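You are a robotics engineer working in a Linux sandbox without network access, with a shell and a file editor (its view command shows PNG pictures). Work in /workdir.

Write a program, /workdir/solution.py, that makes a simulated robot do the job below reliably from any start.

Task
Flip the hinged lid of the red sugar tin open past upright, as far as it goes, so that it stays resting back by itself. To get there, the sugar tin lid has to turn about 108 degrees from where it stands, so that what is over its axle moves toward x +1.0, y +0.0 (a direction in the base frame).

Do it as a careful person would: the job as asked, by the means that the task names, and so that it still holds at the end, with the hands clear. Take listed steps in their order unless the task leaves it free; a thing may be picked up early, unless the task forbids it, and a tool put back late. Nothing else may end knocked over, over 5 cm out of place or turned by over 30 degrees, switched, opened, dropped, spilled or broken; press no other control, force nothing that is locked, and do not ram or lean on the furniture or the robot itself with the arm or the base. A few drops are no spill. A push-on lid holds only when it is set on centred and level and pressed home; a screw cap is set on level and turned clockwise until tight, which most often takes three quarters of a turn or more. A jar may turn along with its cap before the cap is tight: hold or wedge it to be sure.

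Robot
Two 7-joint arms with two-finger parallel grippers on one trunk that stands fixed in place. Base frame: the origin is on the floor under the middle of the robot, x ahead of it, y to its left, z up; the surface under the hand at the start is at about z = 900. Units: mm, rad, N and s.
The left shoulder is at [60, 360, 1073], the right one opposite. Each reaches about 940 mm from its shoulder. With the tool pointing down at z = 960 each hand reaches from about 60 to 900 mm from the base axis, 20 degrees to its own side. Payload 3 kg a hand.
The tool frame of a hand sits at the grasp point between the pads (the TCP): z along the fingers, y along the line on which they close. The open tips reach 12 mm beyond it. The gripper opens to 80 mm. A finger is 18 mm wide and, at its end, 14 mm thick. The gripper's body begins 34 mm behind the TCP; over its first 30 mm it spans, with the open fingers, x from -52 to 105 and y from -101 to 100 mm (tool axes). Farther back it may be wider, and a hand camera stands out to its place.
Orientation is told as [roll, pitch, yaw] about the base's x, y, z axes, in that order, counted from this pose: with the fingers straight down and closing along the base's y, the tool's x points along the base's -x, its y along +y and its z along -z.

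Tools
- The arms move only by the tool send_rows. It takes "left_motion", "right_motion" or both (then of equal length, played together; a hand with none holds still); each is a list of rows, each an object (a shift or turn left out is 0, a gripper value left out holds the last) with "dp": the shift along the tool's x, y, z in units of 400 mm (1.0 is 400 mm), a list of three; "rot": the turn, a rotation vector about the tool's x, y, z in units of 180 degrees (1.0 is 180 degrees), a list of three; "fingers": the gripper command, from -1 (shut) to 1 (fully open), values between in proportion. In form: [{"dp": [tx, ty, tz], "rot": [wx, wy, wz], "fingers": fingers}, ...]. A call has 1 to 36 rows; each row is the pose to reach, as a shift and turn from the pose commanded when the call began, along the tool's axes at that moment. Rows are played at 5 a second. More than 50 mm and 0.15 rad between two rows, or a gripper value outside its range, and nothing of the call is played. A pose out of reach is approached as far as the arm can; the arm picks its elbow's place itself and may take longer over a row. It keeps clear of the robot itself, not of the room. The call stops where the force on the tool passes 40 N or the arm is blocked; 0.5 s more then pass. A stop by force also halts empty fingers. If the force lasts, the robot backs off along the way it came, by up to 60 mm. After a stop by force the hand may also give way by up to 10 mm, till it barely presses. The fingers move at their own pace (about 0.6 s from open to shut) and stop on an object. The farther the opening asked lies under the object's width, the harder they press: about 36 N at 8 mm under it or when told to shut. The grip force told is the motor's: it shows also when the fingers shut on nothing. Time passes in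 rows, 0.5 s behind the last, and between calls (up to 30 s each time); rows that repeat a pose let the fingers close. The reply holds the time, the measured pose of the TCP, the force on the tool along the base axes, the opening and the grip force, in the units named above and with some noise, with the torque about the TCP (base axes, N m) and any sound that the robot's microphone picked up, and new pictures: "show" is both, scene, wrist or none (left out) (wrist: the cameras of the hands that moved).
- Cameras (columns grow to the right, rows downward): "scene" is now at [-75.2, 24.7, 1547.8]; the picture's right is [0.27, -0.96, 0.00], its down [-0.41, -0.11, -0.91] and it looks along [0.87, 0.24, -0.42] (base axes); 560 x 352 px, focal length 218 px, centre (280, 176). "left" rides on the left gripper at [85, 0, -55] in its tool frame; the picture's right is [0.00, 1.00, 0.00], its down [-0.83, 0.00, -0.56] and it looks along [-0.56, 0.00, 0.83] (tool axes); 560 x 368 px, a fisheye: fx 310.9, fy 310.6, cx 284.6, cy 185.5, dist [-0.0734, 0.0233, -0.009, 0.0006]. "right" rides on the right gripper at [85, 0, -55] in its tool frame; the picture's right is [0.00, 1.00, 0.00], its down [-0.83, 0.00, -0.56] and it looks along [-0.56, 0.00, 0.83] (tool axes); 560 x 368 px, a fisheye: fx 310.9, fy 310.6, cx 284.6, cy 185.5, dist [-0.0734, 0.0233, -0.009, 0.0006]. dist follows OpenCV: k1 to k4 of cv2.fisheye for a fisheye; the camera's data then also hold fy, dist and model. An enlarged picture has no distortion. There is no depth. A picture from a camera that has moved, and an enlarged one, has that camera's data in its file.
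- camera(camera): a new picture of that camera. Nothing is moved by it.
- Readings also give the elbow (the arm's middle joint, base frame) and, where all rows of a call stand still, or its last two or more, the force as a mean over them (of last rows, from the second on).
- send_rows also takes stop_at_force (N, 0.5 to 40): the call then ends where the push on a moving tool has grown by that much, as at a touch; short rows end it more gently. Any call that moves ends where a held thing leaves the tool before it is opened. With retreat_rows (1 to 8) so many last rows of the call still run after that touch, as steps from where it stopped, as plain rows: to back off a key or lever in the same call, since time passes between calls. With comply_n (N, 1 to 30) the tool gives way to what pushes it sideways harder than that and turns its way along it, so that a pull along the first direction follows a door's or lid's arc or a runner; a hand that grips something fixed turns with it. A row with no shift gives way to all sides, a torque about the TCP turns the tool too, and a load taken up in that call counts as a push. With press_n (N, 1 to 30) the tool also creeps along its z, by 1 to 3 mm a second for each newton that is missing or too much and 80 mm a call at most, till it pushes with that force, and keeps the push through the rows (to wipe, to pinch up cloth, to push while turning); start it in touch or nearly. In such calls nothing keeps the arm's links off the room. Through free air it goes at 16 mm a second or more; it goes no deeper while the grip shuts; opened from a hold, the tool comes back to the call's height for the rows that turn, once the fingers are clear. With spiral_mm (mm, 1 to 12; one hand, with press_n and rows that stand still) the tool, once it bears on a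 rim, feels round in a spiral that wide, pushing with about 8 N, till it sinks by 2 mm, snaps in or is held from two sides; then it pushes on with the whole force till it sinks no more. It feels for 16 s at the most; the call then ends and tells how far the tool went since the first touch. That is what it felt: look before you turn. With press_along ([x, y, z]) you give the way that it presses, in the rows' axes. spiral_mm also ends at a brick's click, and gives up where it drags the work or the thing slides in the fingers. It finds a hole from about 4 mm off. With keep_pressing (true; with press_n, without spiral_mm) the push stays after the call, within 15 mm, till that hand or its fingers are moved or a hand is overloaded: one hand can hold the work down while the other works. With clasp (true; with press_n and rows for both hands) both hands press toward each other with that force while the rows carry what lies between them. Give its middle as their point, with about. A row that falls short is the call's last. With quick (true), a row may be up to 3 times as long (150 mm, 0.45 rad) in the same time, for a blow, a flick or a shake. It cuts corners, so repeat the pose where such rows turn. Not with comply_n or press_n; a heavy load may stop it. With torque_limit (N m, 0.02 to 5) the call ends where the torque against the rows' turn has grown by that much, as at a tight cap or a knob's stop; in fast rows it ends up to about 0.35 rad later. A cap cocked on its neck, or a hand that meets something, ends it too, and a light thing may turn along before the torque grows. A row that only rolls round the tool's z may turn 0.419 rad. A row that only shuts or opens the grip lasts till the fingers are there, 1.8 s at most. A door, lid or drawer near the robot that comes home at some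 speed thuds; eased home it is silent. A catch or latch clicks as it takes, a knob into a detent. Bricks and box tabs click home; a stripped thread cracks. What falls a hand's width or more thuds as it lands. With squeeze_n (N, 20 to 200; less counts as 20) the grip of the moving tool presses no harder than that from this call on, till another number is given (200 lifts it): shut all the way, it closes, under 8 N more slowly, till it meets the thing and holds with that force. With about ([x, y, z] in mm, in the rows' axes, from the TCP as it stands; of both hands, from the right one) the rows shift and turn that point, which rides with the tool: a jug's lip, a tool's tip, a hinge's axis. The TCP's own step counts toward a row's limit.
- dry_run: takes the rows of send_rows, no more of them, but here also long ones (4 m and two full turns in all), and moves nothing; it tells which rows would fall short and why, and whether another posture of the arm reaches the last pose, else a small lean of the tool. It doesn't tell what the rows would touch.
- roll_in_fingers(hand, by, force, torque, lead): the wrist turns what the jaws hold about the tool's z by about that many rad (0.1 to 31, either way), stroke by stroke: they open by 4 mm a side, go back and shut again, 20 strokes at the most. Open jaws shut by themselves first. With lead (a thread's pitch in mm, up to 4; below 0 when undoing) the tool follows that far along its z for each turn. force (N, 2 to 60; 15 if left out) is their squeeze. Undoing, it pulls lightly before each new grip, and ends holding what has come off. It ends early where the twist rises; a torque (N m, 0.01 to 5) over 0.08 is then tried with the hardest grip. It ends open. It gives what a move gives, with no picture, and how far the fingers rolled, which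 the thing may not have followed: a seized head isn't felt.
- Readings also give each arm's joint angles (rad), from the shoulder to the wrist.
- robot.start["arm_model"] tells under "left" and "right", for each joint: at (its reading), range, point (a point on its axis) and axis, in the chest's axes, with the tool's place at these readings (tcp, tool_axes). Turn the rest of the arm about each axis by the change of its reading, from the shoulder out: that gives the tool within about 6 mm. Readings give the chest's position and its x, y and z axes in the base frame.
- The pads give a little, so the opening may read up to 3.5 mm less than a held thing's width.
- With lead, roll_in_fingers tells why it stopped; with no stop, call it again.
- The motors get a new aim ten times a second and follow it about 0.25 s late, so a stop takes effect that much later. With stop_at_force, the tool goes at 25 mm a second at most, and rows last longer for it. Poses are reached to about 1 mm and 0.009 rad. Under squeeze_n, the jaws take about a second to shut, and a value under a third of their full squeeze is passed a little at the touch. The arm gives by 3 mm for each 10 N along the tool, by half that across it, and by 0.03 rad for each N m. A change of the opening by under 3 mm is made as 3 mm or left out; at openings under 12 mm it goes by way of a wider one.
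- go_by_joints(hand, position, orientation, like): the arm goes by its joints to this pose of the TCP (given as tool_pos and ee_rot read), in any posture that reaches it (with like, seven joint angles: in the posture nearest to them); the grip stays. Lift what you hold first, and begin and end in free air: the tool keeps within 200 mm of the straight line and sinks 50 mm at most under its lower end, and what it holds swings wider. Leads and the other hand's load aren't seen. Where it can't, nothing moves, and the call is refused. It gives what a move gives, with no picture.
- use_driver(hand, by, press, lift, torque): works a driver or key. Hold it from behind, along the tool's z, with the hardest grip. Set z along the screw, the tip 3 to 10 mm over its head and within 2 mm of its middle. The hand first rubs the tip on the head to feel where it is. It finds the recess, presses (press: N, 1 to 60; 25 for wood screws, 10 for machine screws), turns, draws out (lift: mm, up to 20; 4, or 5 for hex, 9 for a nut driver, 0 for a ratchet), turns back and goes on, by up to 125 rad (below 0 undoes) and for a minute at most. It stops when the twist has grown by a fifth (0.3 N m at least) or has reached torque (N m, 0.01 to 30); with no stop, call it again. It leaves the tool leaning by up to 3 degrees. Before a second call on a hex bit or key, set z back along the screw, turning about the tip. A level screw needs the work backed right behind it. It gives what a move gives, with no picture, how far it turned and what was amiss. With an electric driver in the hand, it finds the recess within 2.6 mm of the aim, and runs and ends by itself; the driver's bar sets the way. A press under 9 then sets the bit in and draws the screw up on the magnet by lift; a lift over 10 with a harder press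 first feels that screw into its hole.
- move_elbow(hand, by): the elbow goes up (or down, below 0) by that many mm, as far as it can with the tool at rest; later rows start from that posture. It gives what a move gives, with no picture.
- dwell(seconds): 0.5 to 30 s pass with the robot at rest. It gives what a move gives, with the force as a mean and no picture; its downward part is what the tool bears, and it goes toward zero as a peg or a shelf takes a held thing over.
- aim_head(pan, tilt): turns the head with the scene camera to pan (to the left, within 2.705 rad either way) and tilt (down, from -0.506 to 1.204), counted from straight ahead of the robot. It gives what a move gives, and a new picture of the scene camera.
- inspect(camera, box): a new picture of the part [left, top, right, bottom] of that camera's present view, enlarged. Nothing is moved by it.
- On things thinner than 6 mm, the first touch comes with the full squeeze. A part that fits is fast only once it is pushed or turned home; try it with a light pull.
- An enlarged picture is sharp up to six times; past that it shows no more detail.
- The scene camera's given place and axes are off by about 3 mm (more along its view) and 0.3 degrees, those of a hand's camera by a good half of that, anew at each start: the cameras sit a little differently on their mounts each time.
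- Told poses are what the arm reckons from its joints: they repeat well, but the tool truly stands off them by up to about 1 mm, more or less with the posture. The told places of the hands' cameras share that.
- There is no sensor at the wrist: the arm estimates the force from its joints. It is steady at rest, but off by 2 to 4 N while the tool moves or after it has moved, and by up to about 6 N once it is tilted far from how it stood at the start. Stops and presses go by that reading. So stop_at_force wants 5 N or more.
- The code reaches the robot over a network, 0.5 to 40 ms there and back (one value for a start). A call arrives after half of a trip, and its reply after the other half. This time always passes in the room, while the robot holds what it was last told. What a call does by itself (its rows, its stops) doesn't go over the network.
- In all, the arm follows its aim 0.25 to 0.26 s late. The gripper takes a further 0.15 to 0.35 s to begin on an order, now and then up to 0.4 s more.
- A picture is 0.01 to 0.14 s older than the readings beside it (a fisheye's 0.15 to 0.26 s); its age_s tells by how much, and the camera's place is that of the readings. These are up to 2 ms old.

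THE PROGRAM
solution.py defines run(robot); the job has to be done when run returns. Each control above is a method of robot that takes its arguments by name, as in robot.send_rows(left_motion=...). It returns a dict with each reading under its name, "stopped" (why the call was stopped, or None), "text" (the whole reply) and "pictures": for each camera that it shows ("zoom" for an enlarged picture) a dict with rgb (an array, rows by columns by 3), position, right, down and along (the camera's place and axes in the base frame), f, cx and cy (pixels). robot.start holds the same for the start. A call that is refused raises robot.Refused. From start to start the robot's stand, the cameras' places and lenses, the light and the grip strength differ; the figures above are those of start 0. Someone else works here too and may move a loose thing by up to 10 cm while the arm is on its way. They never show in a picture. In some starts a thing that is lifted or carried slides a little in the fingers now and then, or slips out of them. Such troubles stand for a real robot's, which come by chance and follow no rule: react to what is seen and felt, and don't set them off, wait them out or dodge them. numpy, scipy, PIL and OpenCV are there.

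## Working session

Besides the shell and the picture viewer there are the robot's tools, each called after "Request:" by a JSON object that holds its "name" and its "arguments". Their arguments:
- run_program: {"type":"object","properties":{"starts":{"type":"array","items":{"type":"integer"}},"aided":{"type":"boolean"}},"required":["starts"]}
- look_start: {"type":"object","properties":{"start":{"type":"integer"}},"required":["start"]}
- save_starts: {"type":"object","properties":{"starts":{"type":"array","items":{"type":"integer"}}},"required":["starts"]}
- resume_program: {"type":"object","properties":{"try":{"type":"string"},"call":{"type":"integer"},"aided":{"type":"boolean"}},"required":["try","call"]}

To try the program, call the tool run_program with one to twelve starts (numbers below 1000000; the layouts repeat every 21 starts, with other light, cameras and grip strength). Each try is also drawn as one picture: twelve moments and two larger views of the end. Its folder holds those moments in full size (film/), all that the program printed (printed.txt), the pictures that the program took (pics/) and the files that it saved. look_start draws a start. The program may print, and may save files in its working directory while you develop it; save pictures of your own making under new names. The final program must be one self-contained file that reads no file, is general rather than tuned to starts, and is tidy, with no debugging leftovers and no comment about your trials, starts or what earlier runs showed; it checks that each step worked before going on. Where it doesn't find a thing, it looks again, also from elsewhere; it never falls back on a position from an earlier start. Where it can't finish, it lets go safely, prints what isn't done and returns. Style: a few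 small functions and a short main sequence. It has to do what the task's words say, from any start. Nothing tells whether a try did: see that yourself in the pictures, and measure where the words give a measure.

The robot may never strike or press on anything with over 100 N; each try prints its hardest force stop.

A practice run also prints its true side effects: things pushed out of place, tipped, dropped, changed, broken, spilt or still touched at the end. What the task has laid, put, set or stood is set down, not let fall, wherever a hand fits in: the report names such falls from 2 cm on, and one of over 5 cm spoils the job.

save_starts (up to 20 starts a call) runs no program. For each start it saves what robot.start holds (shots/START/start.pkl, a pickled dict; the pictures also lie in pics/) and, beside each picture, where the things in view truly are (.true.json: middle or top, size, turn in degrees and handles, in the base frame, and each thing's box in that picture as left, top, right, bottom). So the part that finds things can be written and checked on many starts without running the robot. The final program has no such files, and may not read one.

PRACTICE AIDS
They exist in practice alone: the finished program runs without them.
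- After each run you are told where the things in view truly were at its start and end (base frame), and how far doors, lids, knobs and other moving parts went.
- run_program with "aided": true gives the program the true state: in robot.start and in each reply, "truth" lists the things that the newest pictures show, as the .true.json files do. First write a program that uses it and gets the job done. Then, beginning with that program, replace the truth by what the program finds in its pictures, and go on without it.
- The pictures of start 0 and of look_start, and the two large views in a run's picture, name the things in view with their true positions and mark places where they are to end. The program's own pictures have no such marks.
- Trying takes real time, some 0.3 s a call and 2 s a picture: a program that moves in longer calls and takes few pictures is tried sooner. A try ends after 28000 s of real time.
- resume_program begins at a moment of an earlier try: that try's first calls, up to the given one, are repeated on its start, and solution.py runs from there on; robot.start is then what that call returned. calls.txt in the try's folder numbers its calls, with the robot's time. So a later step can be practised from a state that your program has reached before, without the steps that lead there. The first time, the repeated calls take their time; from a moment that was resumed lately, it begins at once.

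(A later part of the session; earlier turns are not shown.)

Request:
{"name": "run_program", "arguments": {"starts": [101,202,303,404,505,606,707,808,909,1010,1111,1212]}}

```text
start 101: the program ran to its end; ended at 106 s after 69 calls; force stops 0; side effects: none; picture: runs/023_start101/film.png
truly, at the start (base frame, mm): sugar tin lid middle [549.0, 0.0, 1025.0], turned to -0.0 degrees (shut 0.0, open 110.0); sugar tin middle [550.0, 0.0, 960.0], turned -90.0 degrees; fork middle [881.0, 207.0, 982.0], turned 117.0 degrees
truly, at the end (base frame, mm): sugar tin lid middle [622.0, 3.0, 1070.0], turned to 109.3 degrees (shut 0.0, open 110.0); sugar tin middle [551.0, 5.0, 960.0], turned -91.0 degrees; fork middle [881.0, 207.0, 982.0], turned 117.0 degrees; fork middle [896.0, 229.0, 973.0], turned 96.0 degrees; wooden fork middle [902.0, 76.0, 1029.0], turned 88.0 degrees; fork middle [910.0, 193.0, 999.0], turned -18.0 degrees; nylon scraper middle [891.0, 59.0, 1011.0], turned 73.0 degrees; fork middle [910.0, 240.0, 984.0], turned 90.0 degrees; plastic cooking spoon middle [925.0, 87.0, 1047.0], turned 101.0 degrees; spoon middle [907.0, 245.0, 995.0], turned 44.0 degrees; fork middle [924.0, 152.0, 999.0], turned -83.0 degrees; fork middle [923.0, 264.0, 996.0], turned 90.0 degrees; cutlery drainer middle [918.0, 210.0, 969.0], turned -90.0 degrees; tongs arm middle [876.0, -11.0, 996.0], turned to 0.2 degrees (shut 0.0, open 18.0); spoon middle [945.0, 168.0, 997.0], turned -54.0 degrees; kitchen tongs middle [904.0, -18.0, 1020.0], turned 167.0 degrees
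truly, parts that move: sugar tin lid turns from 0 (shut) to 110 (open) degrees: -0 at the start, -0 to 110 on the way, 109.3 at the end; tongs arm turns from 0 (shut) to 18 (open) degrees: 0.2 at the start, 0.2 to 0.2 on the way, 0.2 at the end; dishwasher auto button slides from 0 (shut) to 2 (open) mm: -0 at the start, -0 to -0 on the way, -0 at the end; dishwasher eco button slides from 0 (shut) to 2 (open) mm: -0 at the start, -0 to -0 on the way, -0 at the end; dishwasher intensive button slides from 0 (shut) to 2 (open) mm: -0 at the start, -0 to -0 on the way, -0 at the end; dishwasher power button slides from 0 (shut) to 2 (open) mm: -0 at the start, -0 to -0 on the way, -0 at the end; dishwasher quick button slides from 0 (shut) to 2 (open) mm: -0 at the start, -0 to -0 on the way, -0 at the end; tongs lock ring slides from 0 (shut) to 6 (open) mm: 0 at the start, 0 to 0 on the way, 0 at the end
Done: the lid rests open at 109 degrees.

start 202: the program ran to its end; ended at 104 s after 69 calls; force stops 0; side effects: none; picture: runs/023_start202/film.png
truly, at the start (base frame, mm): sugar tin lid middle [549.0, -50.0, 1025.0], turned to -0.0 degrees (shut 0.0, open 110.0); sugar tin middle [550.0, -50.0, 960.0], turned -90.0 degrees
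truly, at the end (base frame, mm): sugar tin lid middle [627.0, -53.0, 1070.0], turned to 110.0 degrees (shut 0.0, open 110.0); sugar tin middle [555.0, -53.0, 960.0], turned -90.0 degrees; fork middle [881.0, 157.0, 982.0], turned 117.0 degrees; fork middle [896.0, 179.0, 973.0], turned 96.0 degrees; wooden fork middle [902.0, 26.0, 1029.0], turned 88.0 degrees; nylon scraper middle [891.0, 9.0, 1011.0], turned 73.0 degrees; fork middle [910.0, 143.0, 999.0], turned -18.0 degrees; fork middle [910.0, 190.0, 984.0], turned 90.0 degrees; plastic cooking spoon middle [925.0, 37.0, 1047.0], turned 101.0 degrees; spoon middle [907.0, 195.0, 995.0], turned 44.0 degrees; fork middle [924.0, 102.0, 999.0], turned -83.0 degrees; cutlery drainer middle [918.0, 160.0, 969.0], turned -90.0 degrees; tongs arm middle [876.0, -61.0, 996.0], turned to 0.2 degrees (shut 0.0, open 18.0); spoon middle [945.0, 118.0, 997.0], turned -54.0 degrees; kitchen tongs middle [904.0, -68.0, 1020.0], turned 167.0 degrees; spoon middle [957.0, 125.0, 1006.0], turned -29.0 degrees
truly, parts that move: sugar tin lid turns from 0 (shut) to 110 (open) degrees: -0 at the start, -0 to 110 on the way, 110 at the end; tongs arm turns from 0 (shut) to 18 (open) degrees: 0.2 at the start, 0.2 to 0.2 on the way, 0.2 at the end; dishwasher auto button slides from 0 (shut) to 2 (open) mm: -0 at the start, -0 to -0 on the way, -0 at the end; dishwasher eco button slides from 0 (shut) to 2 (open) mm: -0 at the start, -0 to -0 on the way, -0 at the end; dishwasher intensive button slides from 0 (shut) to 2 (open) mm: -0 at the start, -0 to -0 on the way, -0 at the end; dishwasher power button slides from 0 (shut) to 2 (open) mm: -0 at the start, -0 to -0 on the way, -0 at the end; dishwasher quick button slides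 from 0 (shut) to 2 (open) mm: -0 at the start, -0 to -0 on the way, -0 at the end; tongs lock ring slides from 0 (shut) to 6 (open) mm: 0 at the start, 0 to 0 on the way, 0 at the end
Done: the lid rests open at 111 degrees.

start 303: the program ran to its end; ended at 106 s after 69 calls; force stops 0; side effects: none; picture: runs/023_start303/film.png
truly, at the start (base frame, mm): sugar tin lid middle [599.0, 0.0, 1025.0], turned to -0.0 degrees (shut 0.0, open 110.0)
truly, at the end (base frame, mm): sugar tin lid middle [681.0, 2.0, 1070.0], turned to 109.9 degrees (shut 0.0, open 110.0); sugar tin middle [609.0, 2.0, 960.0], turned -90.0 degrees; fork middle [931.0, 207.0, 982.0], turned 117.0 degrees; fork middle [946.0, 229.0, 973.0], turned 96.0 degrees; wooden fork middle [952.0, 76.0, 1029.0], turned 88.0 degrees; nylon scraper middle [941.0, 60.0, 1011.0], turned 73.0 degrees; fork middle [960.0, 193.0, 999.0], turned -18.0 degrees; fork middle [960.0, 240.0, 984.0], turned 90.0 degrees; plastic cooking spoon middle [975.0, 88.0, 1047.0], turned 101.0 degrees; spoon middle [957.0, 245.0, 995.0], turned 44.0 degrees; fork middle [974.0, 152.0, 999.0], turned -83.0 degrees; cutlery drainer middle [968.0, 210.0, 969.0], turned -90.0 degrees; tongs arm middle [926.0, -11.0, 996.0], turned to 0.2 degrees (shut 0.0, open 18.0); spoon middle [995.0, 168.0, 997.0], turned -54.0 degrees; washer start button middle [400.0, 333.0, 776.0], slid to -0.0 (shut 0.0, open 2.0); kitchen tongs middle [954.0, -18.0, 1020.0], turned 167.0 degrees
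truly, parts that move: sugar tin lid turns from 0 (shut) to 110 (open) degrees: -0 at the start, -0 to 110 on the way, 109.9 at the end; tongs arm turns from 0 (shut) to 18 (open) degrees: 0.2 at the start, 0.2 to 0.2 on the way, 0.2 at the end; tongs lock ring slides from 0 (shut) to 6 (open) mm: 0 at the start, 0 to 0 on the way, 0 at the end; washer start button slides from 0 (shut) to 2 (open) mm: -0 at the start, -0 to -0 on the way, -0 at the end
Done: the lid rests open at 111 degrees.

start 404: the program ran to its end; ended at 104 s after 69 calls; force stops 0; side effects: none; picture: runs/023_start404/film.png
truly, at the start (base frame, mm): sugar tin lid middle [549.0, 0.0, 1025.0], turned to -0.0 degrees (shut 0.0, open 110.0); sugar tin middle [550.0, 0.0, 960.0], turned -90.0 degrees
truly, at the end (base frame, mm): sugar tin lid middle [625.0, 5.0, 1070.0], turned to 109.8 degrees (shut 0.0, open 110.0); sugar tin middle [554.0, 5.0, 960.0], turned -90.0 degrees; fork middle [881.0, 207.0, 982.0], turned 117.0 degrees; fork middle [896.0, 229.0, 973.0], turned 96.0 degrees; wooden fork middle [902.0, 76.0, 1029.0], turned 88.0 degrees; fork middle [910.0, 193.0, 999.0], turned -18.0 degrees; nylon scraper middle [891.0, 59.0, 1011.0], turned 73.0 degrees; plastic cooking spoon middle [925.0, 87.0, 1047.0], turned 101.0 degrees; spoon middle [907.0, 245.0, 995.0], turned 44.0 degrees; fork middle [924.0, 152.0, 999.0], turned -83.0 degrees; cutlery drainer middle [918.0, 210.0, 969.0], turned -90.0 degrees; tongs arm middle [876.0, -11.0, 996.0], turned to 0.2 degrees (shut 0.0, open 18.0); spoon middle [945.0, 168.0, 997.0], turned -54.0 degrees; kitchen tongs middle [904.0, -18.0, 1020.0], turned 167.0 degrees; spoon middle [957.0, 175.0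, 1006.0], turned -29.0 degrees; washer start button middle [351.0, 333.0, 776.0], slid to -0.0 (shut 0.0, open 2.0)
truly, parts that move: sugar tin lid turns from 0 (shut) to 110 (open) degrees: -0 at the start, -0 to 110 on the way, 109.8 at the end; tongs arm turns from 0 (shut) to 18 (open) degrees: 0.2 at the start, 0.2 to 0.2 on the way, 0.2 at the end; dishwasher auto button slides from 0 (shut) to 2 (open) mm: -0 at the start, -0 to -0 on the way, -0 at the end; dishwasher eco button slides from 0 (shut) to 2 (open) mm: -0 at the start, -0 to -0 on the way, -0 at the end; dishwasher intensive button slides from 0 (shut) to 2 (open) mm: -0 at the start, -0 to -0 on the way, -0 at the end; dishwasher power button slides from 0 (shut) to 2 (open) mm: -0 at the start, -0 to -0 on the way, -0 at the end; dishwasher quick button slides from 0 (shut) to 2 (open) mm: -0 at the start, -0 to -0 on the way, -0 at the end; tongs lock ring slides from 0 (shut) to 6 (open) mm: 0 at the start, 0 to 0 on the way, 0 at the end
Done: the lid rests open at 110 degrees.

start 505: the program ran to its end; ended at 104 s after 69 calls; force stops 0; side effects: none; picture: runs/023_start505/film.png
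truly, at the start (base frame, mm): sugar tin lid middle [549.0, -50.0, 1025.0], turned to -0.0 degrees (shut 0.0, open 110.0)
truly, at the end (base frame, mm): sugar tin lid middle [628.0, -50.0, 1070.0], turned to 110.0 degrees (shut 0.0, open 110.0); sugar tin middle [557.0, -49.0, 960.0], turned -91.0 degrees; fork middle [881.0, 157.0, 982.0], turned 117.0 degrees; fork middle [896.0, 179.0, 973.0], turned 96.0 degrees; wooden fork middle [902.0, 26.0, 1029.0], turned 88.0 degrees; fork middle [910.0, 143.0, 999.0], turned -18.0 degrees; nylon scraper middle [891.0, 10.0, 1011.0], turned 73.0 degrees; fork middle [910.0, 190.0, 984.0], turned 90.0 degrees; plastic cooking spoon middle [925.0, 38.0, 1047.0], turned 101.0 degrees; spoon middle [907.0, 195.0, 995.0], turned 44.0 degrees; fork middle [924.0, 102.0, 999.0], turned -83.0 degrees; cutlery drainer middle [918.0, 160.0, 969.0], turned -90.0 degrees; tongs arm middle [876.0, -61.0, 996.0], turned to 0.2 degrees (shut 0.0, open 18.0); spoon middle [945.0, 118.0, 997.0], turned -54.0 degrees; kitchen tongs middle [904.0, -68.0, 1020.0], turned 167.0 degrees; spoon middle [957.0, 125.0, 1006.0], turned -29.0 degrees
truly, parts that move: sugar tin lid turns from 0 (shut) to 110 (open) degrees: -0 at the start, -0 to 110 on the way, 110 at the end; tongs arm turns from 0 (shut) to 18 (open) degrees: 0.2 at the start, 0.2 to 0.2 on the way, 0.2 at the end; dishwasher auto button slides from 0 (shut) to 2 (open) mm: -0 at the start, -0 to -0 on the way, -0 at the end; dishwasher eco button slides from 0 (shut) to 2 (open) mm: -0 at the start, -0 to -0 on the way, -0 at the end; dishwasher intensive button slides from 0 (shut) to 2 (open) mm: -0 at the start, -0 to -0 on the way, -0 at the end; dishwasher power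 button slides from 0 (shut) to 2 (open) mm: -0 at the start, -0 to -0 on the way, -0 at the end; dishwasher quick button slides from 0 (shut) to 2 (open) mm: -0 at the start, -0 to -0 on the way, -0 at the end; tongs lock ring slides from 0 (shut) to 6 (open) mm: 0 at the start, 0 to 0 on the way, 0 at the end
Done: the lid rests open at 111 degrees.

start 606: the program ran to its end; ended at 103 s after 69 calls; force stops 0; side effects: none; picture: runs/023_start606/film.png
truly, at the start (base frame, mm): sugar tin lid middle [549.0, 0.0, 1025.0], turned to -0.0 degrees (shut 0.0, open 110.0); sugar tin middle [550.0, 0.0, 960.0], turned -90.0 degrees; tongs lock ring middle [977.0, -35.0, 1156.0], slid to 0.0 (shut 0.0, open 6.0); tongs arm middle [876.0, -11.0, 996.0], turned to 0.2 degrees (shut 0.0, open 18.0)
truly, at the end (base frame, mm): sugar tin lid middle [624.0, -6.0, 1070.0], turned to 109.5 degrees (shut 0.0, open 110.0); sugar tin middle [553.0, -6.0, 960.0], turned -90.0 degrees; fork middle [881.0, 207.0, 982.0], turned 117.0 degrees; fork middle [896.0, 229.0, 973.0], turned 96.0 degrees; wooden fork middle [902.0, 76.0, 1029.0], turned 88.0 degrees; nylon scraper middle [891.0, 59.0, 1011.0], turned 73.0 degrees; fork middle [910.0, 193.0, 999.0], turned -18.0 degrees; fork middle [910.0, 240.0, 984.0], turned 90.0 degrees; plastic cooking spoon middle [925.0, 87.0, 1047.0], turned 101.0 degrees; spoon middle [907.0, 245.0, 995.0], turned 44.0 degrees; fork middle [924.0, 152.0, 999.0], turned -83.0 degrees; fork middle [923.0, 264.0, 996.0], turned 90.0 degrees; cutlery drainer middle [918.0, 210.0, 969.0], turned -90.0 degrees; tongs arm middle [876.0, -11.0, 996.0], turned to 0.2 degrees (shut 0.0, open 18.0); spoon middle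 [945.0, 168.0, 997.0], turned -54.0 degrees; kitchen tongs middle [904.0, -18.0, 1020.0], turned 167.0 degrees
truly, parts that move: sugar tin lid turns from 0 (shut) to 110 (open) degrees: -0 at the start, -0 to 110 on the way, 109.5 at the end; tongs lock ring slides from 0 (shut) to 6 (open) mm: 0 at the start, 0 to 0 on the way, 0 at the end; tongs arm turns from 0 (shut) to 18 (open) degrees: 0.2 at the start, 0.2 to 0.2 on the way, 0.2 at the end; dishwasher auto button slides from 0 (shut) to 2 (open) mm: -0 at the start, -0 to -0 on the way, -0 at the end; dishwasher eco button slides from 0 (shut) to 2 (open) mm: -0 at the start, -0 to -0 on the way, -0 at the end; dishwasher intensive button slides from 0 (shut) to 2 (open) mm: -0 at the start, -0 to -0 on the way, -0 at the end; dishwasher power button slides from 0 (shut) to 2 (open) mm: -0 at the start, -0 to -0 on the way, -0 at the end; dishwasher quick button slides from 0 (shut) to 2 (open) mm: -0 at the start, -0 to -0 on the way, -0 at the end
Done: the lid rests open at 110 degrees.

start 707: the program ran to its end; ended at 106 s after 69 calls; force stops 0; side effects: none; picture: runs/023_start707/film.png
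truly, at the start (base frame, mm): sugar tin lid middle [549.0, 0.0, 1025.0], turned to -0.0 degrees (shut 0.0, open 110.0); sugar tin middle [550.0, 0.0, 960.0], turned -90.0 degrees
truly, at the end (base frame, mm): sugar tin lid middle [623.0, 3.0, 1070.0], turned to 109.7 degrees (shut 0.0, open 110.0); sugar tin middle [552.0, 3.0, 960.0], turned -90.0 degrees; fork middle [881.0, 207.0, 982.0], turned 117.0 degrees; fork middle [896.0, 229.0, 973.0], turned 96.0 degrees; wooden fork middle [902.0, 76.0, 1029.0], turned 88.0 degrees; fork middle [910.0, 193.0, 999.0], turned -18.0 degrees; nylon scraper middle [891.0, 60.0, 1011.0], turned 73.0 degrees; fork middle [910.0, 240.0, 984.0], turned 90.0 degrees; plastic cooking spoon middle [925.0, 88.0, 1047.0], turned 101.0 degrees; spoon middle [907.0, 245.0, 995.0], turned 44.0 degrees; fork middle [924.0, 152.0, 999.0], turned -83.0 degrees; fork middle [923.0, 264.0, 996.0], turned 90.0 degrees; cutlery drainer middle [918.0, 210.0, 969.0], turned -90.0 degrees; tongs arm middle [876.0, -11.0, 996.0], turned to 0.2 degrees (shut 0.0, open 18.0); spoon middle [945.0, 168.0, 997.0], turned -54.0 degrees; kitchen tongs middle [904.0, -18.0, 1020.0], turned 167.0 degrees
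truly, parts that move: sugar tin lid turns from 0 (shut) to 110 (open) degrees: -0 at the start, -0 to 110 on the way, 109.7 at the end; tongs arm turns from 0 (shut) to 18 (open) degrees: 0.2 at the start, 0.2 to 0.2 on the way, 0.2 at the end; dishwasher auto button slides from 0 (shut) to 2 (open) mm: -0 at the start, -0 to -0 on the way, -0 at the end; dishwasher eco button slides from 0 (shut) to 2 (open) mm: -0 at the start, -0 to -0 on the way, -0 at the end; dishwasher intensive button slides from 0 (shut) to 2 (open) mm: -0 at the start, -0 to -0 on the way, -0 at the end; dishwasher power button slides from 0 (shut) to 2 (open) mm: -0 at the start, -0 to -0 on the way, -0 at the end; dishwasher quick button slides from 0 (shut) to 2 (open) mm: -0 at the start, -0 to -0 on the way, -0 at the end; tongs lock ring slides from 0 (shut) to 6 (open) mm: 0 at the start, 0 to 0 on the way, 0 at the end
Done: the lid rests open at 110 degrees.

start 808: the program ran to its end; ended at 102 s after 68 calls; force stops 0; side effects: none; picture: runs/023_start808/film.png
truly, at the start (base frame, mm): sugar tin lid middle [549.0, -50.0, 1025.0], turned to -0.0 degrees (shut 0.0, open 110.0); fork middle [881.0, 157.0, 982.0], turned 117.0 degrees
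truly, at the end (base frame, mm): sugar tin lid middle [630.0, -49.0, 1070.0], turned to 109.9 degrees (shut 0.0, open 110.0); sugar tin middle [558.0, -50.0, 960.0], turned -90.0 degrees; fork middle [881.0, 157.0, 982.0], turned 117.0 degrees; fork middle [896.0, 179.0, 973.0], turned 96.0 degrees; wooden fork middle [902.0, 26.0, 1029.0], turned 88.0 degrees; nylon scraper middle [891.0, 9.0, 1011.0], turned 73.0 degrees; fork middle [910.0, 143.0, 999.0], turned -18.0 degrees; dishwasher intensive button middle [388.0, -95.0, 783.0], slid to -0.0 (shut 0.0, open 2.0); fork middle [910.0, 190.0, 984.0], turned 90.0 degrees; plastic cooking spoon middle [925.0, 37.0, 1047.0], turned 101.0 degrees; spoon middle [907.0, 195.0, 995.0], turned 44.0 degrees; fork middle [924.0, 102.0, 999.0], turned -83.0 degrees; cutlery drainer middle [918.0, 160.0, 969.0], turned -90.0 degrees; tongs arm middle [876.0, -61.0, 996.0], turned to 0.2 degrees (shut 0.0, open 18.0); spoon middle [945.0, 118.0, 997.0], turned -54.0 degrees; kitchen tongs middle [904.0, -68.0, 1020.0], turned 167.0 degrees
truly, parts that move: sugar tin lid turns from 0 (shut) to 110 (open) degrees: -0 at the start, -0 to 110 on the way, 109.9 at the end; tongs arm turns from 0 (shut) to 18 (open) degrees: 0.2 at the start, 0.2 to 0.2 on the way, 0.2 at the end; dishwasher auto button slides from 0 (shut) to 2 (open) mm: -0 at the start, -0 to -0 on the way, -0 at the end; dishwasher eco button slides from 0 (shut) to 2 (open) mm: -0 at the start, -0 to -0 on the way, -0 at the end; dishwasher intensive button slides from 0 (shut) to 2 (open) mm: -0 at the start, -0 to -0 on the way, -0 at the end; dishwasher power button slides from 0 (shut) to 2 (open) mm: -0 at the start, -0 to -0 on the way, -0 at the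 end; dishwasher quick button slides from 0 (shut) to 2 (open) mm: -0 at the start, -0 to -0 on the way, -0 at the end; tongs lock ring slides from 0 (shut) to 6 (open) mm: 0 at the start, 0 to 0 on the way, 0 at the end
Done: the lid rests open at 110 degrees.

start 909: the program ran to its end; ended at 106 s after 69 calls; force stops 0; side effects: none; picture: runs/023_start909/film.png
truly, at the start (base frame, mm): sugar tin lid middle [599.0, 0.0, 1025.0], turned to -0.0 degrees (shut 0.0, open 110.0)
truly, at the end (base frame, mm): sugar tin lid middle [677.0, 2.0, 1070.0], turned to 109.9 degrees (shut 0.0, open 110.0); sugar tin middle [605.0, 3.0, 960.0], turned -90.0 degrees; fork middle [931.0, 207.0, 982.0], turned 117.0 degrees; fork middle [946.0, 229.0, 973.0], turned 96.0 degrees; wooden fork middle [952.0, 76.0, 1029.0], turned 88.0 degrees; fork middle [960.0, 193.0, 999.0], turned -18.0 degrees; nylon scraper middle [941.0, 59.0, 1011.0], turned 73.0 degrees; fork middle [960.0, 240.0, 984.0], turned 90.0 degrees; dishwasher power button middle [438.0, 63.0, 783.0], slid to -0.0 (shut 0.0, open 2.0); plastic cooking spoon middle [975.0, 87.0, 1047.0], turned 101.0 degrees; spoon middle [957.0, 245.0, 995.0], turned 44.0 degrees; fork middle [974.0, 152.0, 999.0], turned -83.0 degrees; fork middle [973.0, 264.0, 996.0], turned 90.0 degrees; cutlery drainer middle [968.0, 210.0, 969.0], turned -90.0 degrees; tongs arm middle [926.0, -11.0, 996.0], turned to 0.2 degrees (shut 0.0, open 18.0); spoon middle [995.0, 168.0, 997.0], turned -54.0 degrees
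truly, parts that move: sugar tin lid turns from 0 (shut) to 110 (open) degrees: -0 at the start, -0 to 109.9 on the way, 109.9 at the end; dishwasher power button slides from 0 (shut) to 2 (open) mm: -0 at the start, -0 to -0 on the way, -0 at the end; tongs arm turns from 0 (shut) to 18 (open) degrees: 0.2 at the start, 0.2 to 0.2 on the way, 0.2 at the end; tongs lock ring slides from 0 (shut) to 6 (open) mm: 0 at the start, 0 to 0 on the way, 0 at the end
Done: the lid rests open at 110 degrees.

start 1010: the program ran to its end; ended at 108 s after 69 calls; force stops 0; side effects: none; picture: runs/023_start1010/film.png
truly, at the start (base frame, mm): sugar tin lid middle [549.0, 0.0, 1025.0], turned to -0.0 degrees (shut 0.0, open 110.0); sugar tin middle [550.0, 0.0, 960.0], turned -90.0 degrees
truly, at the end (base frame, mm): sugar tin lid middle [621.0, 0.0, 1070.0], turned to 109.8 degrees (shut 0.0, open 110.0); sugar tin middle [549.0, 0.0, 960.0], turned -90.0 degrees; fork middle [881.0, 207.0, 982.0], turned 117.0 degrees; fork middle [896.0, 229.0, 973.0], turned 96.0 degrees; wooden fork middle [902.0, 76.0, 1029.0], turned 88.0 degrees; nylon scraper middle [891.0, 60.0, 1011.0], turned 73.0 degrees; fork middle [910.0, 193.0, 999.0], turned -18.0 degrees; fork middle [910.0, 240.0, 984.0], turned 90.0 degrees; plastic cooking spoon middle [925.0, 88.0, 1047.0], turned 101.0 degrees; spoon middle [907.0, 245.0, 995.0], turned 44.0 degrees; fork middle [924.0, 152.0, 999.0], turned -83.0 degrees; fork middle [923.0, 264.0, 996.0], turned 90.0 degrees; cutlery drainer middle [918.0, 210.0, 969.0], turned -90.0 degrees; tongs arm middle [876.0, -11.0, 996.0], turned to 0.2 degrees (shut 0.0, open 18.0); spoon middle [945.0, 168.0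, 997.0], turned -54.0 degrees; kitchen tongs middle [904.0, -18.0, 1020.0], turned 167.0 degrees
truly, parts that move: sugar tin lid turns from 0 (shut) to 110 (open) degrees: -0 at the start, -0 to 110 on the way, 109.8 at the end; tongs arm turns from 0 (shut) to 18 (open) degrees: 0.2 at the start, 0.2 to 0.2 on the way, 0.2 at the end; dishwasher power button slides from 0 (shut) to 2 (open) mm: -0 at the start, -0 to -0 on the way, -0 at the end; tongs lock ring slides from 0 (shut) to 6 (open) mm: 0 at the start, 0 to 0 on the way, 0 at the end
Done: the lid rests open at 110 degrees.

start 1111: the program ran to its end; ended at 105 s after 69 calls; force stops 0; side effects: none; picture: runs/023_start1111/film.png
truly, at the start (base frame, mm): sugar tin lid middle [549.0, 0.0, 1025.0], turned to -0.0 degrees (shut 0.0, open 110.0); sugar tin middle [550.0, 0.0, 960.0], turned -90.0 degrees; tongs lock ring middle [977.0, -35.0, 1156.0], slid to 0.0 (shut 0.0, open 6.0); tongs arm middle [876.0, -11.0, 996.0], turned to 0.2 degrees (shut 0.0, open 18.0)
truly, at the end (base frame, mm): sugar tin lid middle [631.0, -3.0, 1070.0], turned to 109.9 degrees (shut 0.0, open 110.0); sugar tin middle [560.0, -3.0, 960.0], turned -90.0 degrees; fork middle [881.0, 207.0, 982.0], turned 117.0 degrees; fork middle [896.0, 229.0, 973.0], turned 96.0 degrees; wooden fork middle [902.0, 76.0, 1029.0], turned 88.0 degrees; nylon scraper middle [891.0, 59.0, 1011.0], turned 73.0 degrees; fork middle [910.0, 193.0, 999.0], turned -18.0 degrees; fork middle [910.0, 240.0, 984.0], turned 90.0 degrees; plastic cooking spoon middle [925.0, 87.0, 1047.0], turned 101.0 degrees; spoon middle [907.0, 245.0, 995.0], turned 44.0 degrees; fork middle [924.0, 152.0, 999.0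], turned -83.0 degrees; fork middle [923.0, 264.0, 996.0], turned 90.0 degrees; cutlery drainer middle [918.0, 210.0, 969.0], turned -90.0 degrees; tongs arm middle [876.0, -11.0, 996.0], turned to 0.2 degrees (shut 0.0, open 18.0); spoon middle [945.0, 168.0, 997.0], turned -54.0 degrees; kitchen tongs middle [904.0, -18.0, 1020.0], turned 167.0 degrees
truly, parts that move: sugar tin lid turns from 0 (shut) to 110 (open) degrees: -0 at the start, -0 to 110 on the way, 109.9 at the end; tongs lock ring slides from 0 (shut) to 6 (open) mm: 0 at the start, 0 to 0 on the way, 0 at the end; tongs arm turns from 0 (shut) to 18 (open) degrees: 0.2 at the start, 0.2 to 0.2 on the way, 0.2 at the end; dishwasher auto button slides from 0 (shut) to 2 (open) mm: -0 at the start, -0 to -0 on the way, -0 at the end; dishwasher eco button slides from 0 (shut) to 2 (open) mm: -0 at the start, -0 to -0 on the way, -0 at the end; dishwasher intensive button slides from 0 (shut) to 2 (open) mm: -0 at the start, -0 to -0 on the way, -0 at the end; dishwasher power button slides from 0 (shut) to 2 (open) mm: -0 at the start, -0 to -0 on the way, -0 at the end; dishwasher quick button slides from 0 (shut) to 2 (open) mm: -0 at the start, -0 to -0 on the way, -0 at the end
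Done: the lid rests open at 110 degrees.

start 1212: the program ran to its end; ended at 105 s after 69 calls; force stops 0; side effects: none; picture: runs/023_start1212/film.png
truly, at the start (base frame, mm): sugar tin lid middle [549.0, -50.0, 1025.0], turned to -0.0 degrees (shut 0.0, open 110.0); fork middle [881.0, 157.0, 982.0], turned 117.0 degrees; sugar tin middle [550.0, -50.0, 960.0], turned -90.0 degrees; wooden fork middle [902.0, 26.0, 1029.0], turned 88.0 degrees; plastic cooking spoon middle [925.0, 38.0, 1047.0], turned 101.0 degrees; spoon middle [907.0, 195.0, 995.0], turned 44.0 degrees; fork middle [896.0, 179.0, 973.0], turned 96.0 degrees; fork middle [910.0, 143.0, 999.0], turned -18.0 degrees; fork middle [910.0, 190.0, 984.0], turned 90.0 degrees; fork middle [923.0, 214.0, 996.0], turned 90.0 degrees; fork middle [931.0, 212.0, 997.0], turned 86.0 degrees; fork middle [924.0, 102.0, 999.0], turned -83.0 degrees; nylon scraper middle [891.0, 10.0, 1011.0], turned 73.0 degrees; spoon middle [957.0, 125.0, 1006.0], turned -29.0 degrees; spoon middle [945.0, 118.0, 997.0], turned -54.0 degrees; cutlery drainer middle [918.0, 160.0, 969.0], turned -90.0 degrees
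truly, at the end (base frame, mm): sugar tin lid middle [626.0, -56.0, 1070.0], turned to 109.8 degrees (shut 0.0, open 110.0); sugar tin middle [554.0, -56.0, 960.0], turned -90.0 degrees; fork middle [881.0, 157.0, 982.0], turned 117.0 degrees; fork middle [896.0, 179.0, 973.0], turned 96.0 degrees; wooden fork middle [902.0, 26.0, 1029.0], turned 88.0 degrees; nylon scraper middle [891.0, 10.0, 1011.0], turned 73.0 degrees; fork middle [910.0, 143.0, 999.0], turned -18.0 degrees; fork middle [910.0, 190.0, 984.0], turned 90.0 degrees; plastic cooking spoon middle [925.0, 38.0, 1047.0], turned 101.0 degrees; spoon middle [907.0, 195.0, 995.0], turned 44.0 degrees; fork middle [924.0, 102.0, 999.0], turned -83.0 degrees; cutlery drainer middle [918.0, 160.0, 969.0], turned -90.0 degrees; tongs arm middle [876.0, -61.0, 996.0], turned to 0.2 degrees (shut 0.0, open 18.0); spoon middle [945.0, 118.0, 997.0], turned -54.0 degrees; kitchen tongs middle [904.0, -68.0, 1020.0], turned 167.0 degrees; spoon middle [957.0, 125.0, 1006.0], turned -29.0 degrees
truly, parts that move: sugar tin lid turns from 0 (shut) to 110 (open) degrees: -0 at the start, -0 to 110 on the way, 109.8 at the end; tongs arm turns from 0 (shut) to 18 (open) degrees: 0.2 at the start, 0.2 to 0.2 on the way, 0.2 at the end; dishwasher auto button slides from 0 (shut) to 2 (open) mm: -0 at the start, -0 to -0 on the way, -0 at the end; dishwasher eco button slides from 0 (shut) to 2 (open) mm: -0 at the start, -0 to -0 on the way, -0 at the end; dishwasher intensive button slides from 0 (shut) to 2 (open) mm: -0 at the start, -0 to -0 on the way, -0 at the end; dishwasher power button slides from 0 (shut) to 2 (open) mm: -0 at the start, -0 to -0 on the way, -0 at the end; dishwasher quick button slides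 from 0 (shut) to 2 (open) mm: -0 at the start, -0 to -0 on the way, -0 at the end; tongs lock ring slides from 0 (shut) to 6 (open) mm: 0 at the start, 0 to 0 on the way, 0 at the end
Done: the lid rests open at 110 degrees.
```

View /workdir/runs/023_start303/film.png

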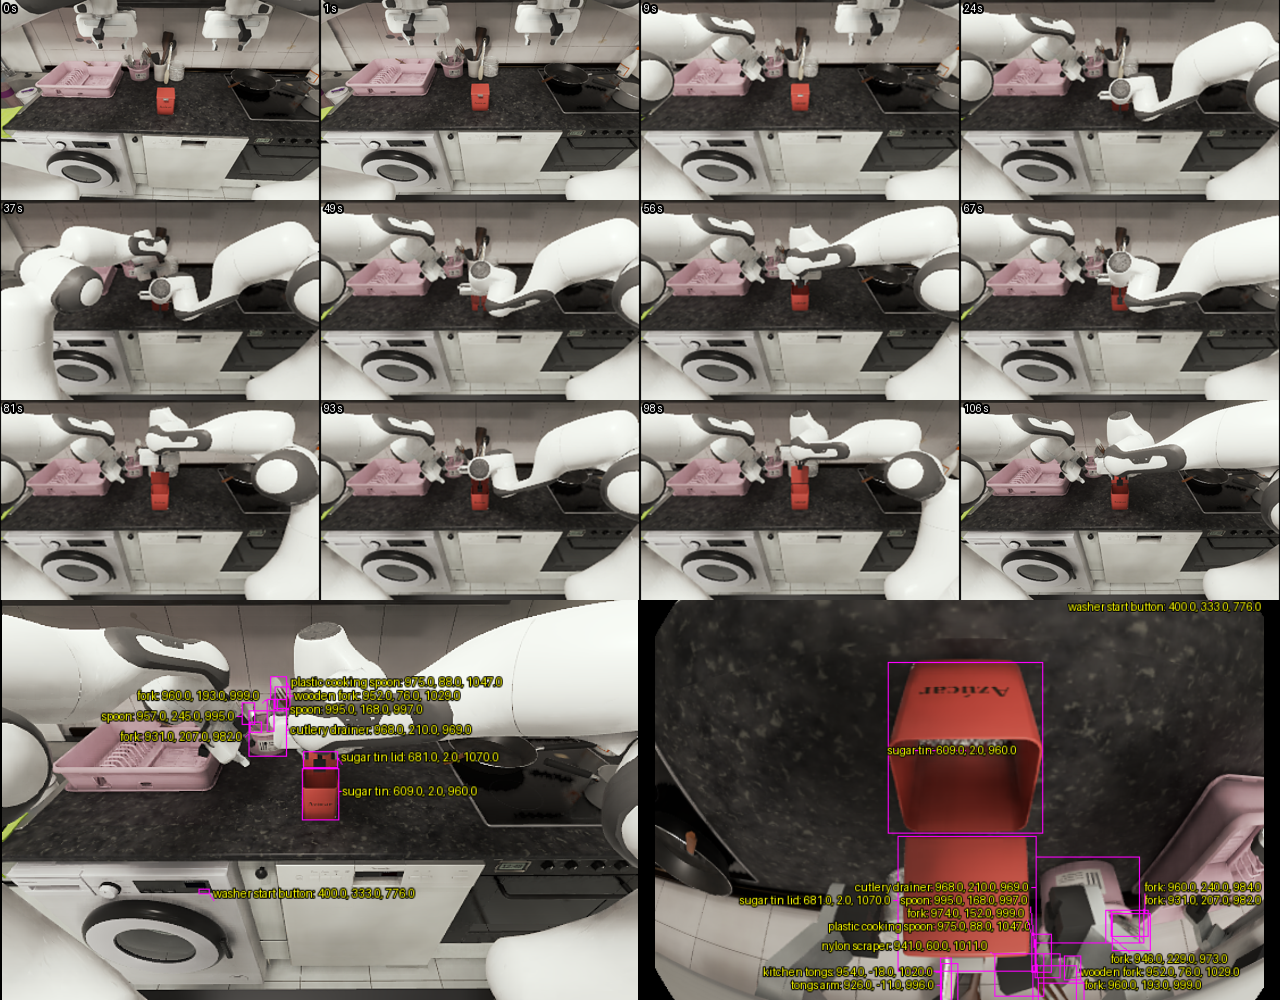

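View /workdir/runs/023_start1212/film.png

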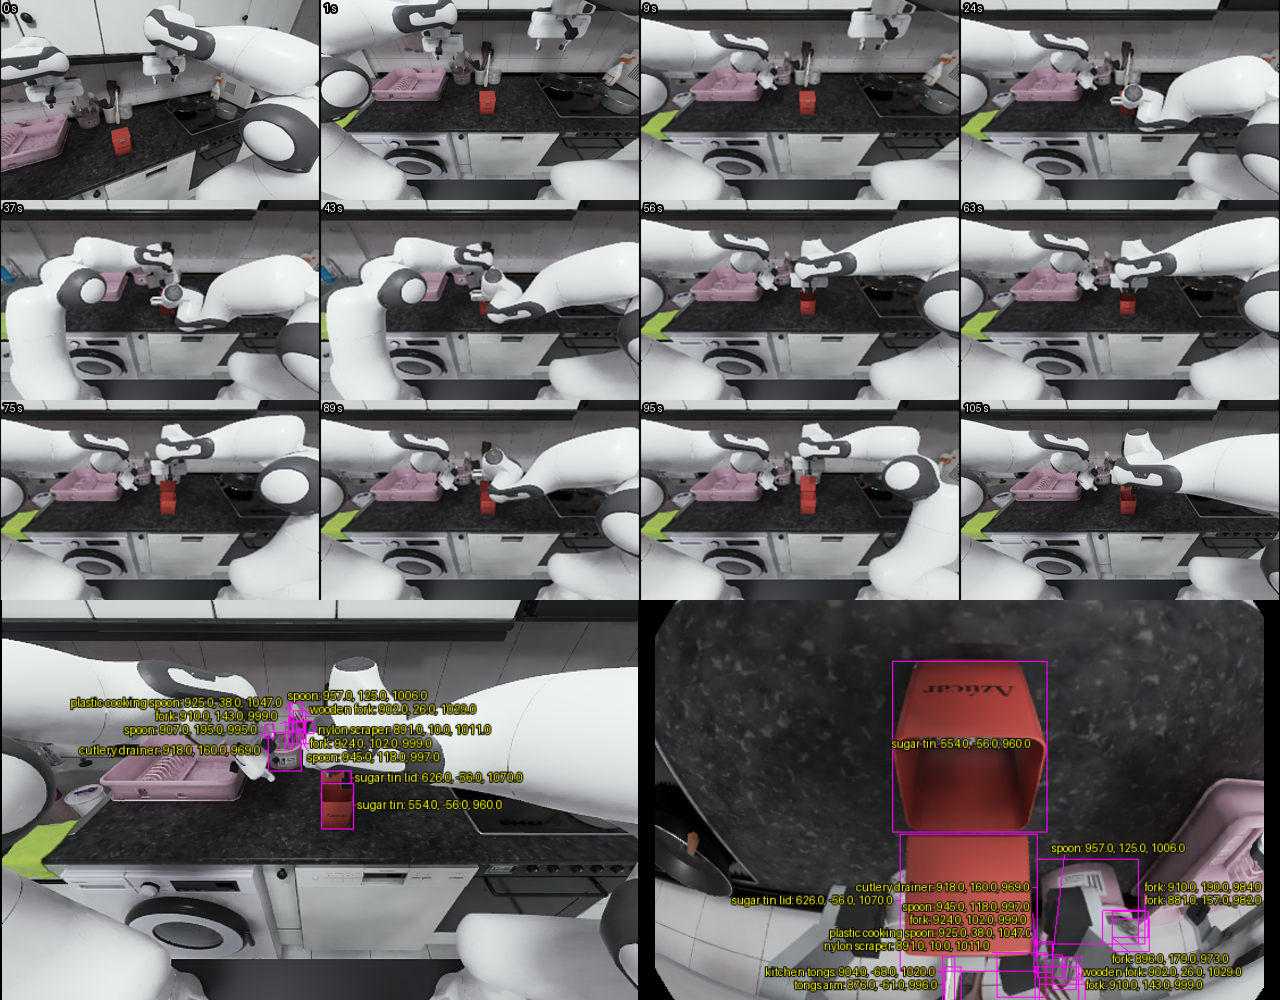

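```bash
cd /workdir && cmp main.py solution.py && echo same && grep -nE "truth|open\(|pickle|imwrite|imread|_Spy|SCEN|print\(" solution.py; for d in runs/023_*; do echo "$d: $(cat $d/printed.txt | tr '\n' '|')"; done
```

```text
same
384:        print("While drawing back:", trouble)
393:            print(f"Done: the lid rests open at {angle:.0f} degrees.")
396:            print("Trouble:", trouble)
399:    print("Not done: the lid of the sugar tin is not fully open.")
runs/023_start101: Done: the lid rests open at 109 degrees.|
runs/023_start1010: Done: the lid rests open at 110 degrees.|
runs/023_start1111: Done: the lid rests open at 110 degrees.|
runs/023_start1212: Done: the lid rests open at 110 degrees.|
runs/023_start202: Done: the lid rests open at 111 degrees.|
runs/023_start303: Done: the lid rests open at 111 degrees.|
runs/023_start404: Done: the lid rests open at 110 degrees.|
runs/023_start505: Done: the lid rests open at 111 degrees.|
runs/023_start606: Done: the lid rests open at 110 degrees.|
runs/023_start707: Done: the lid rests open at 110 degrees.|
runs/023_start808: Done: the lid rests open at 110 degrees.|
runs/023_start909: Done: the lid rests open at 110 degrees.|
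```

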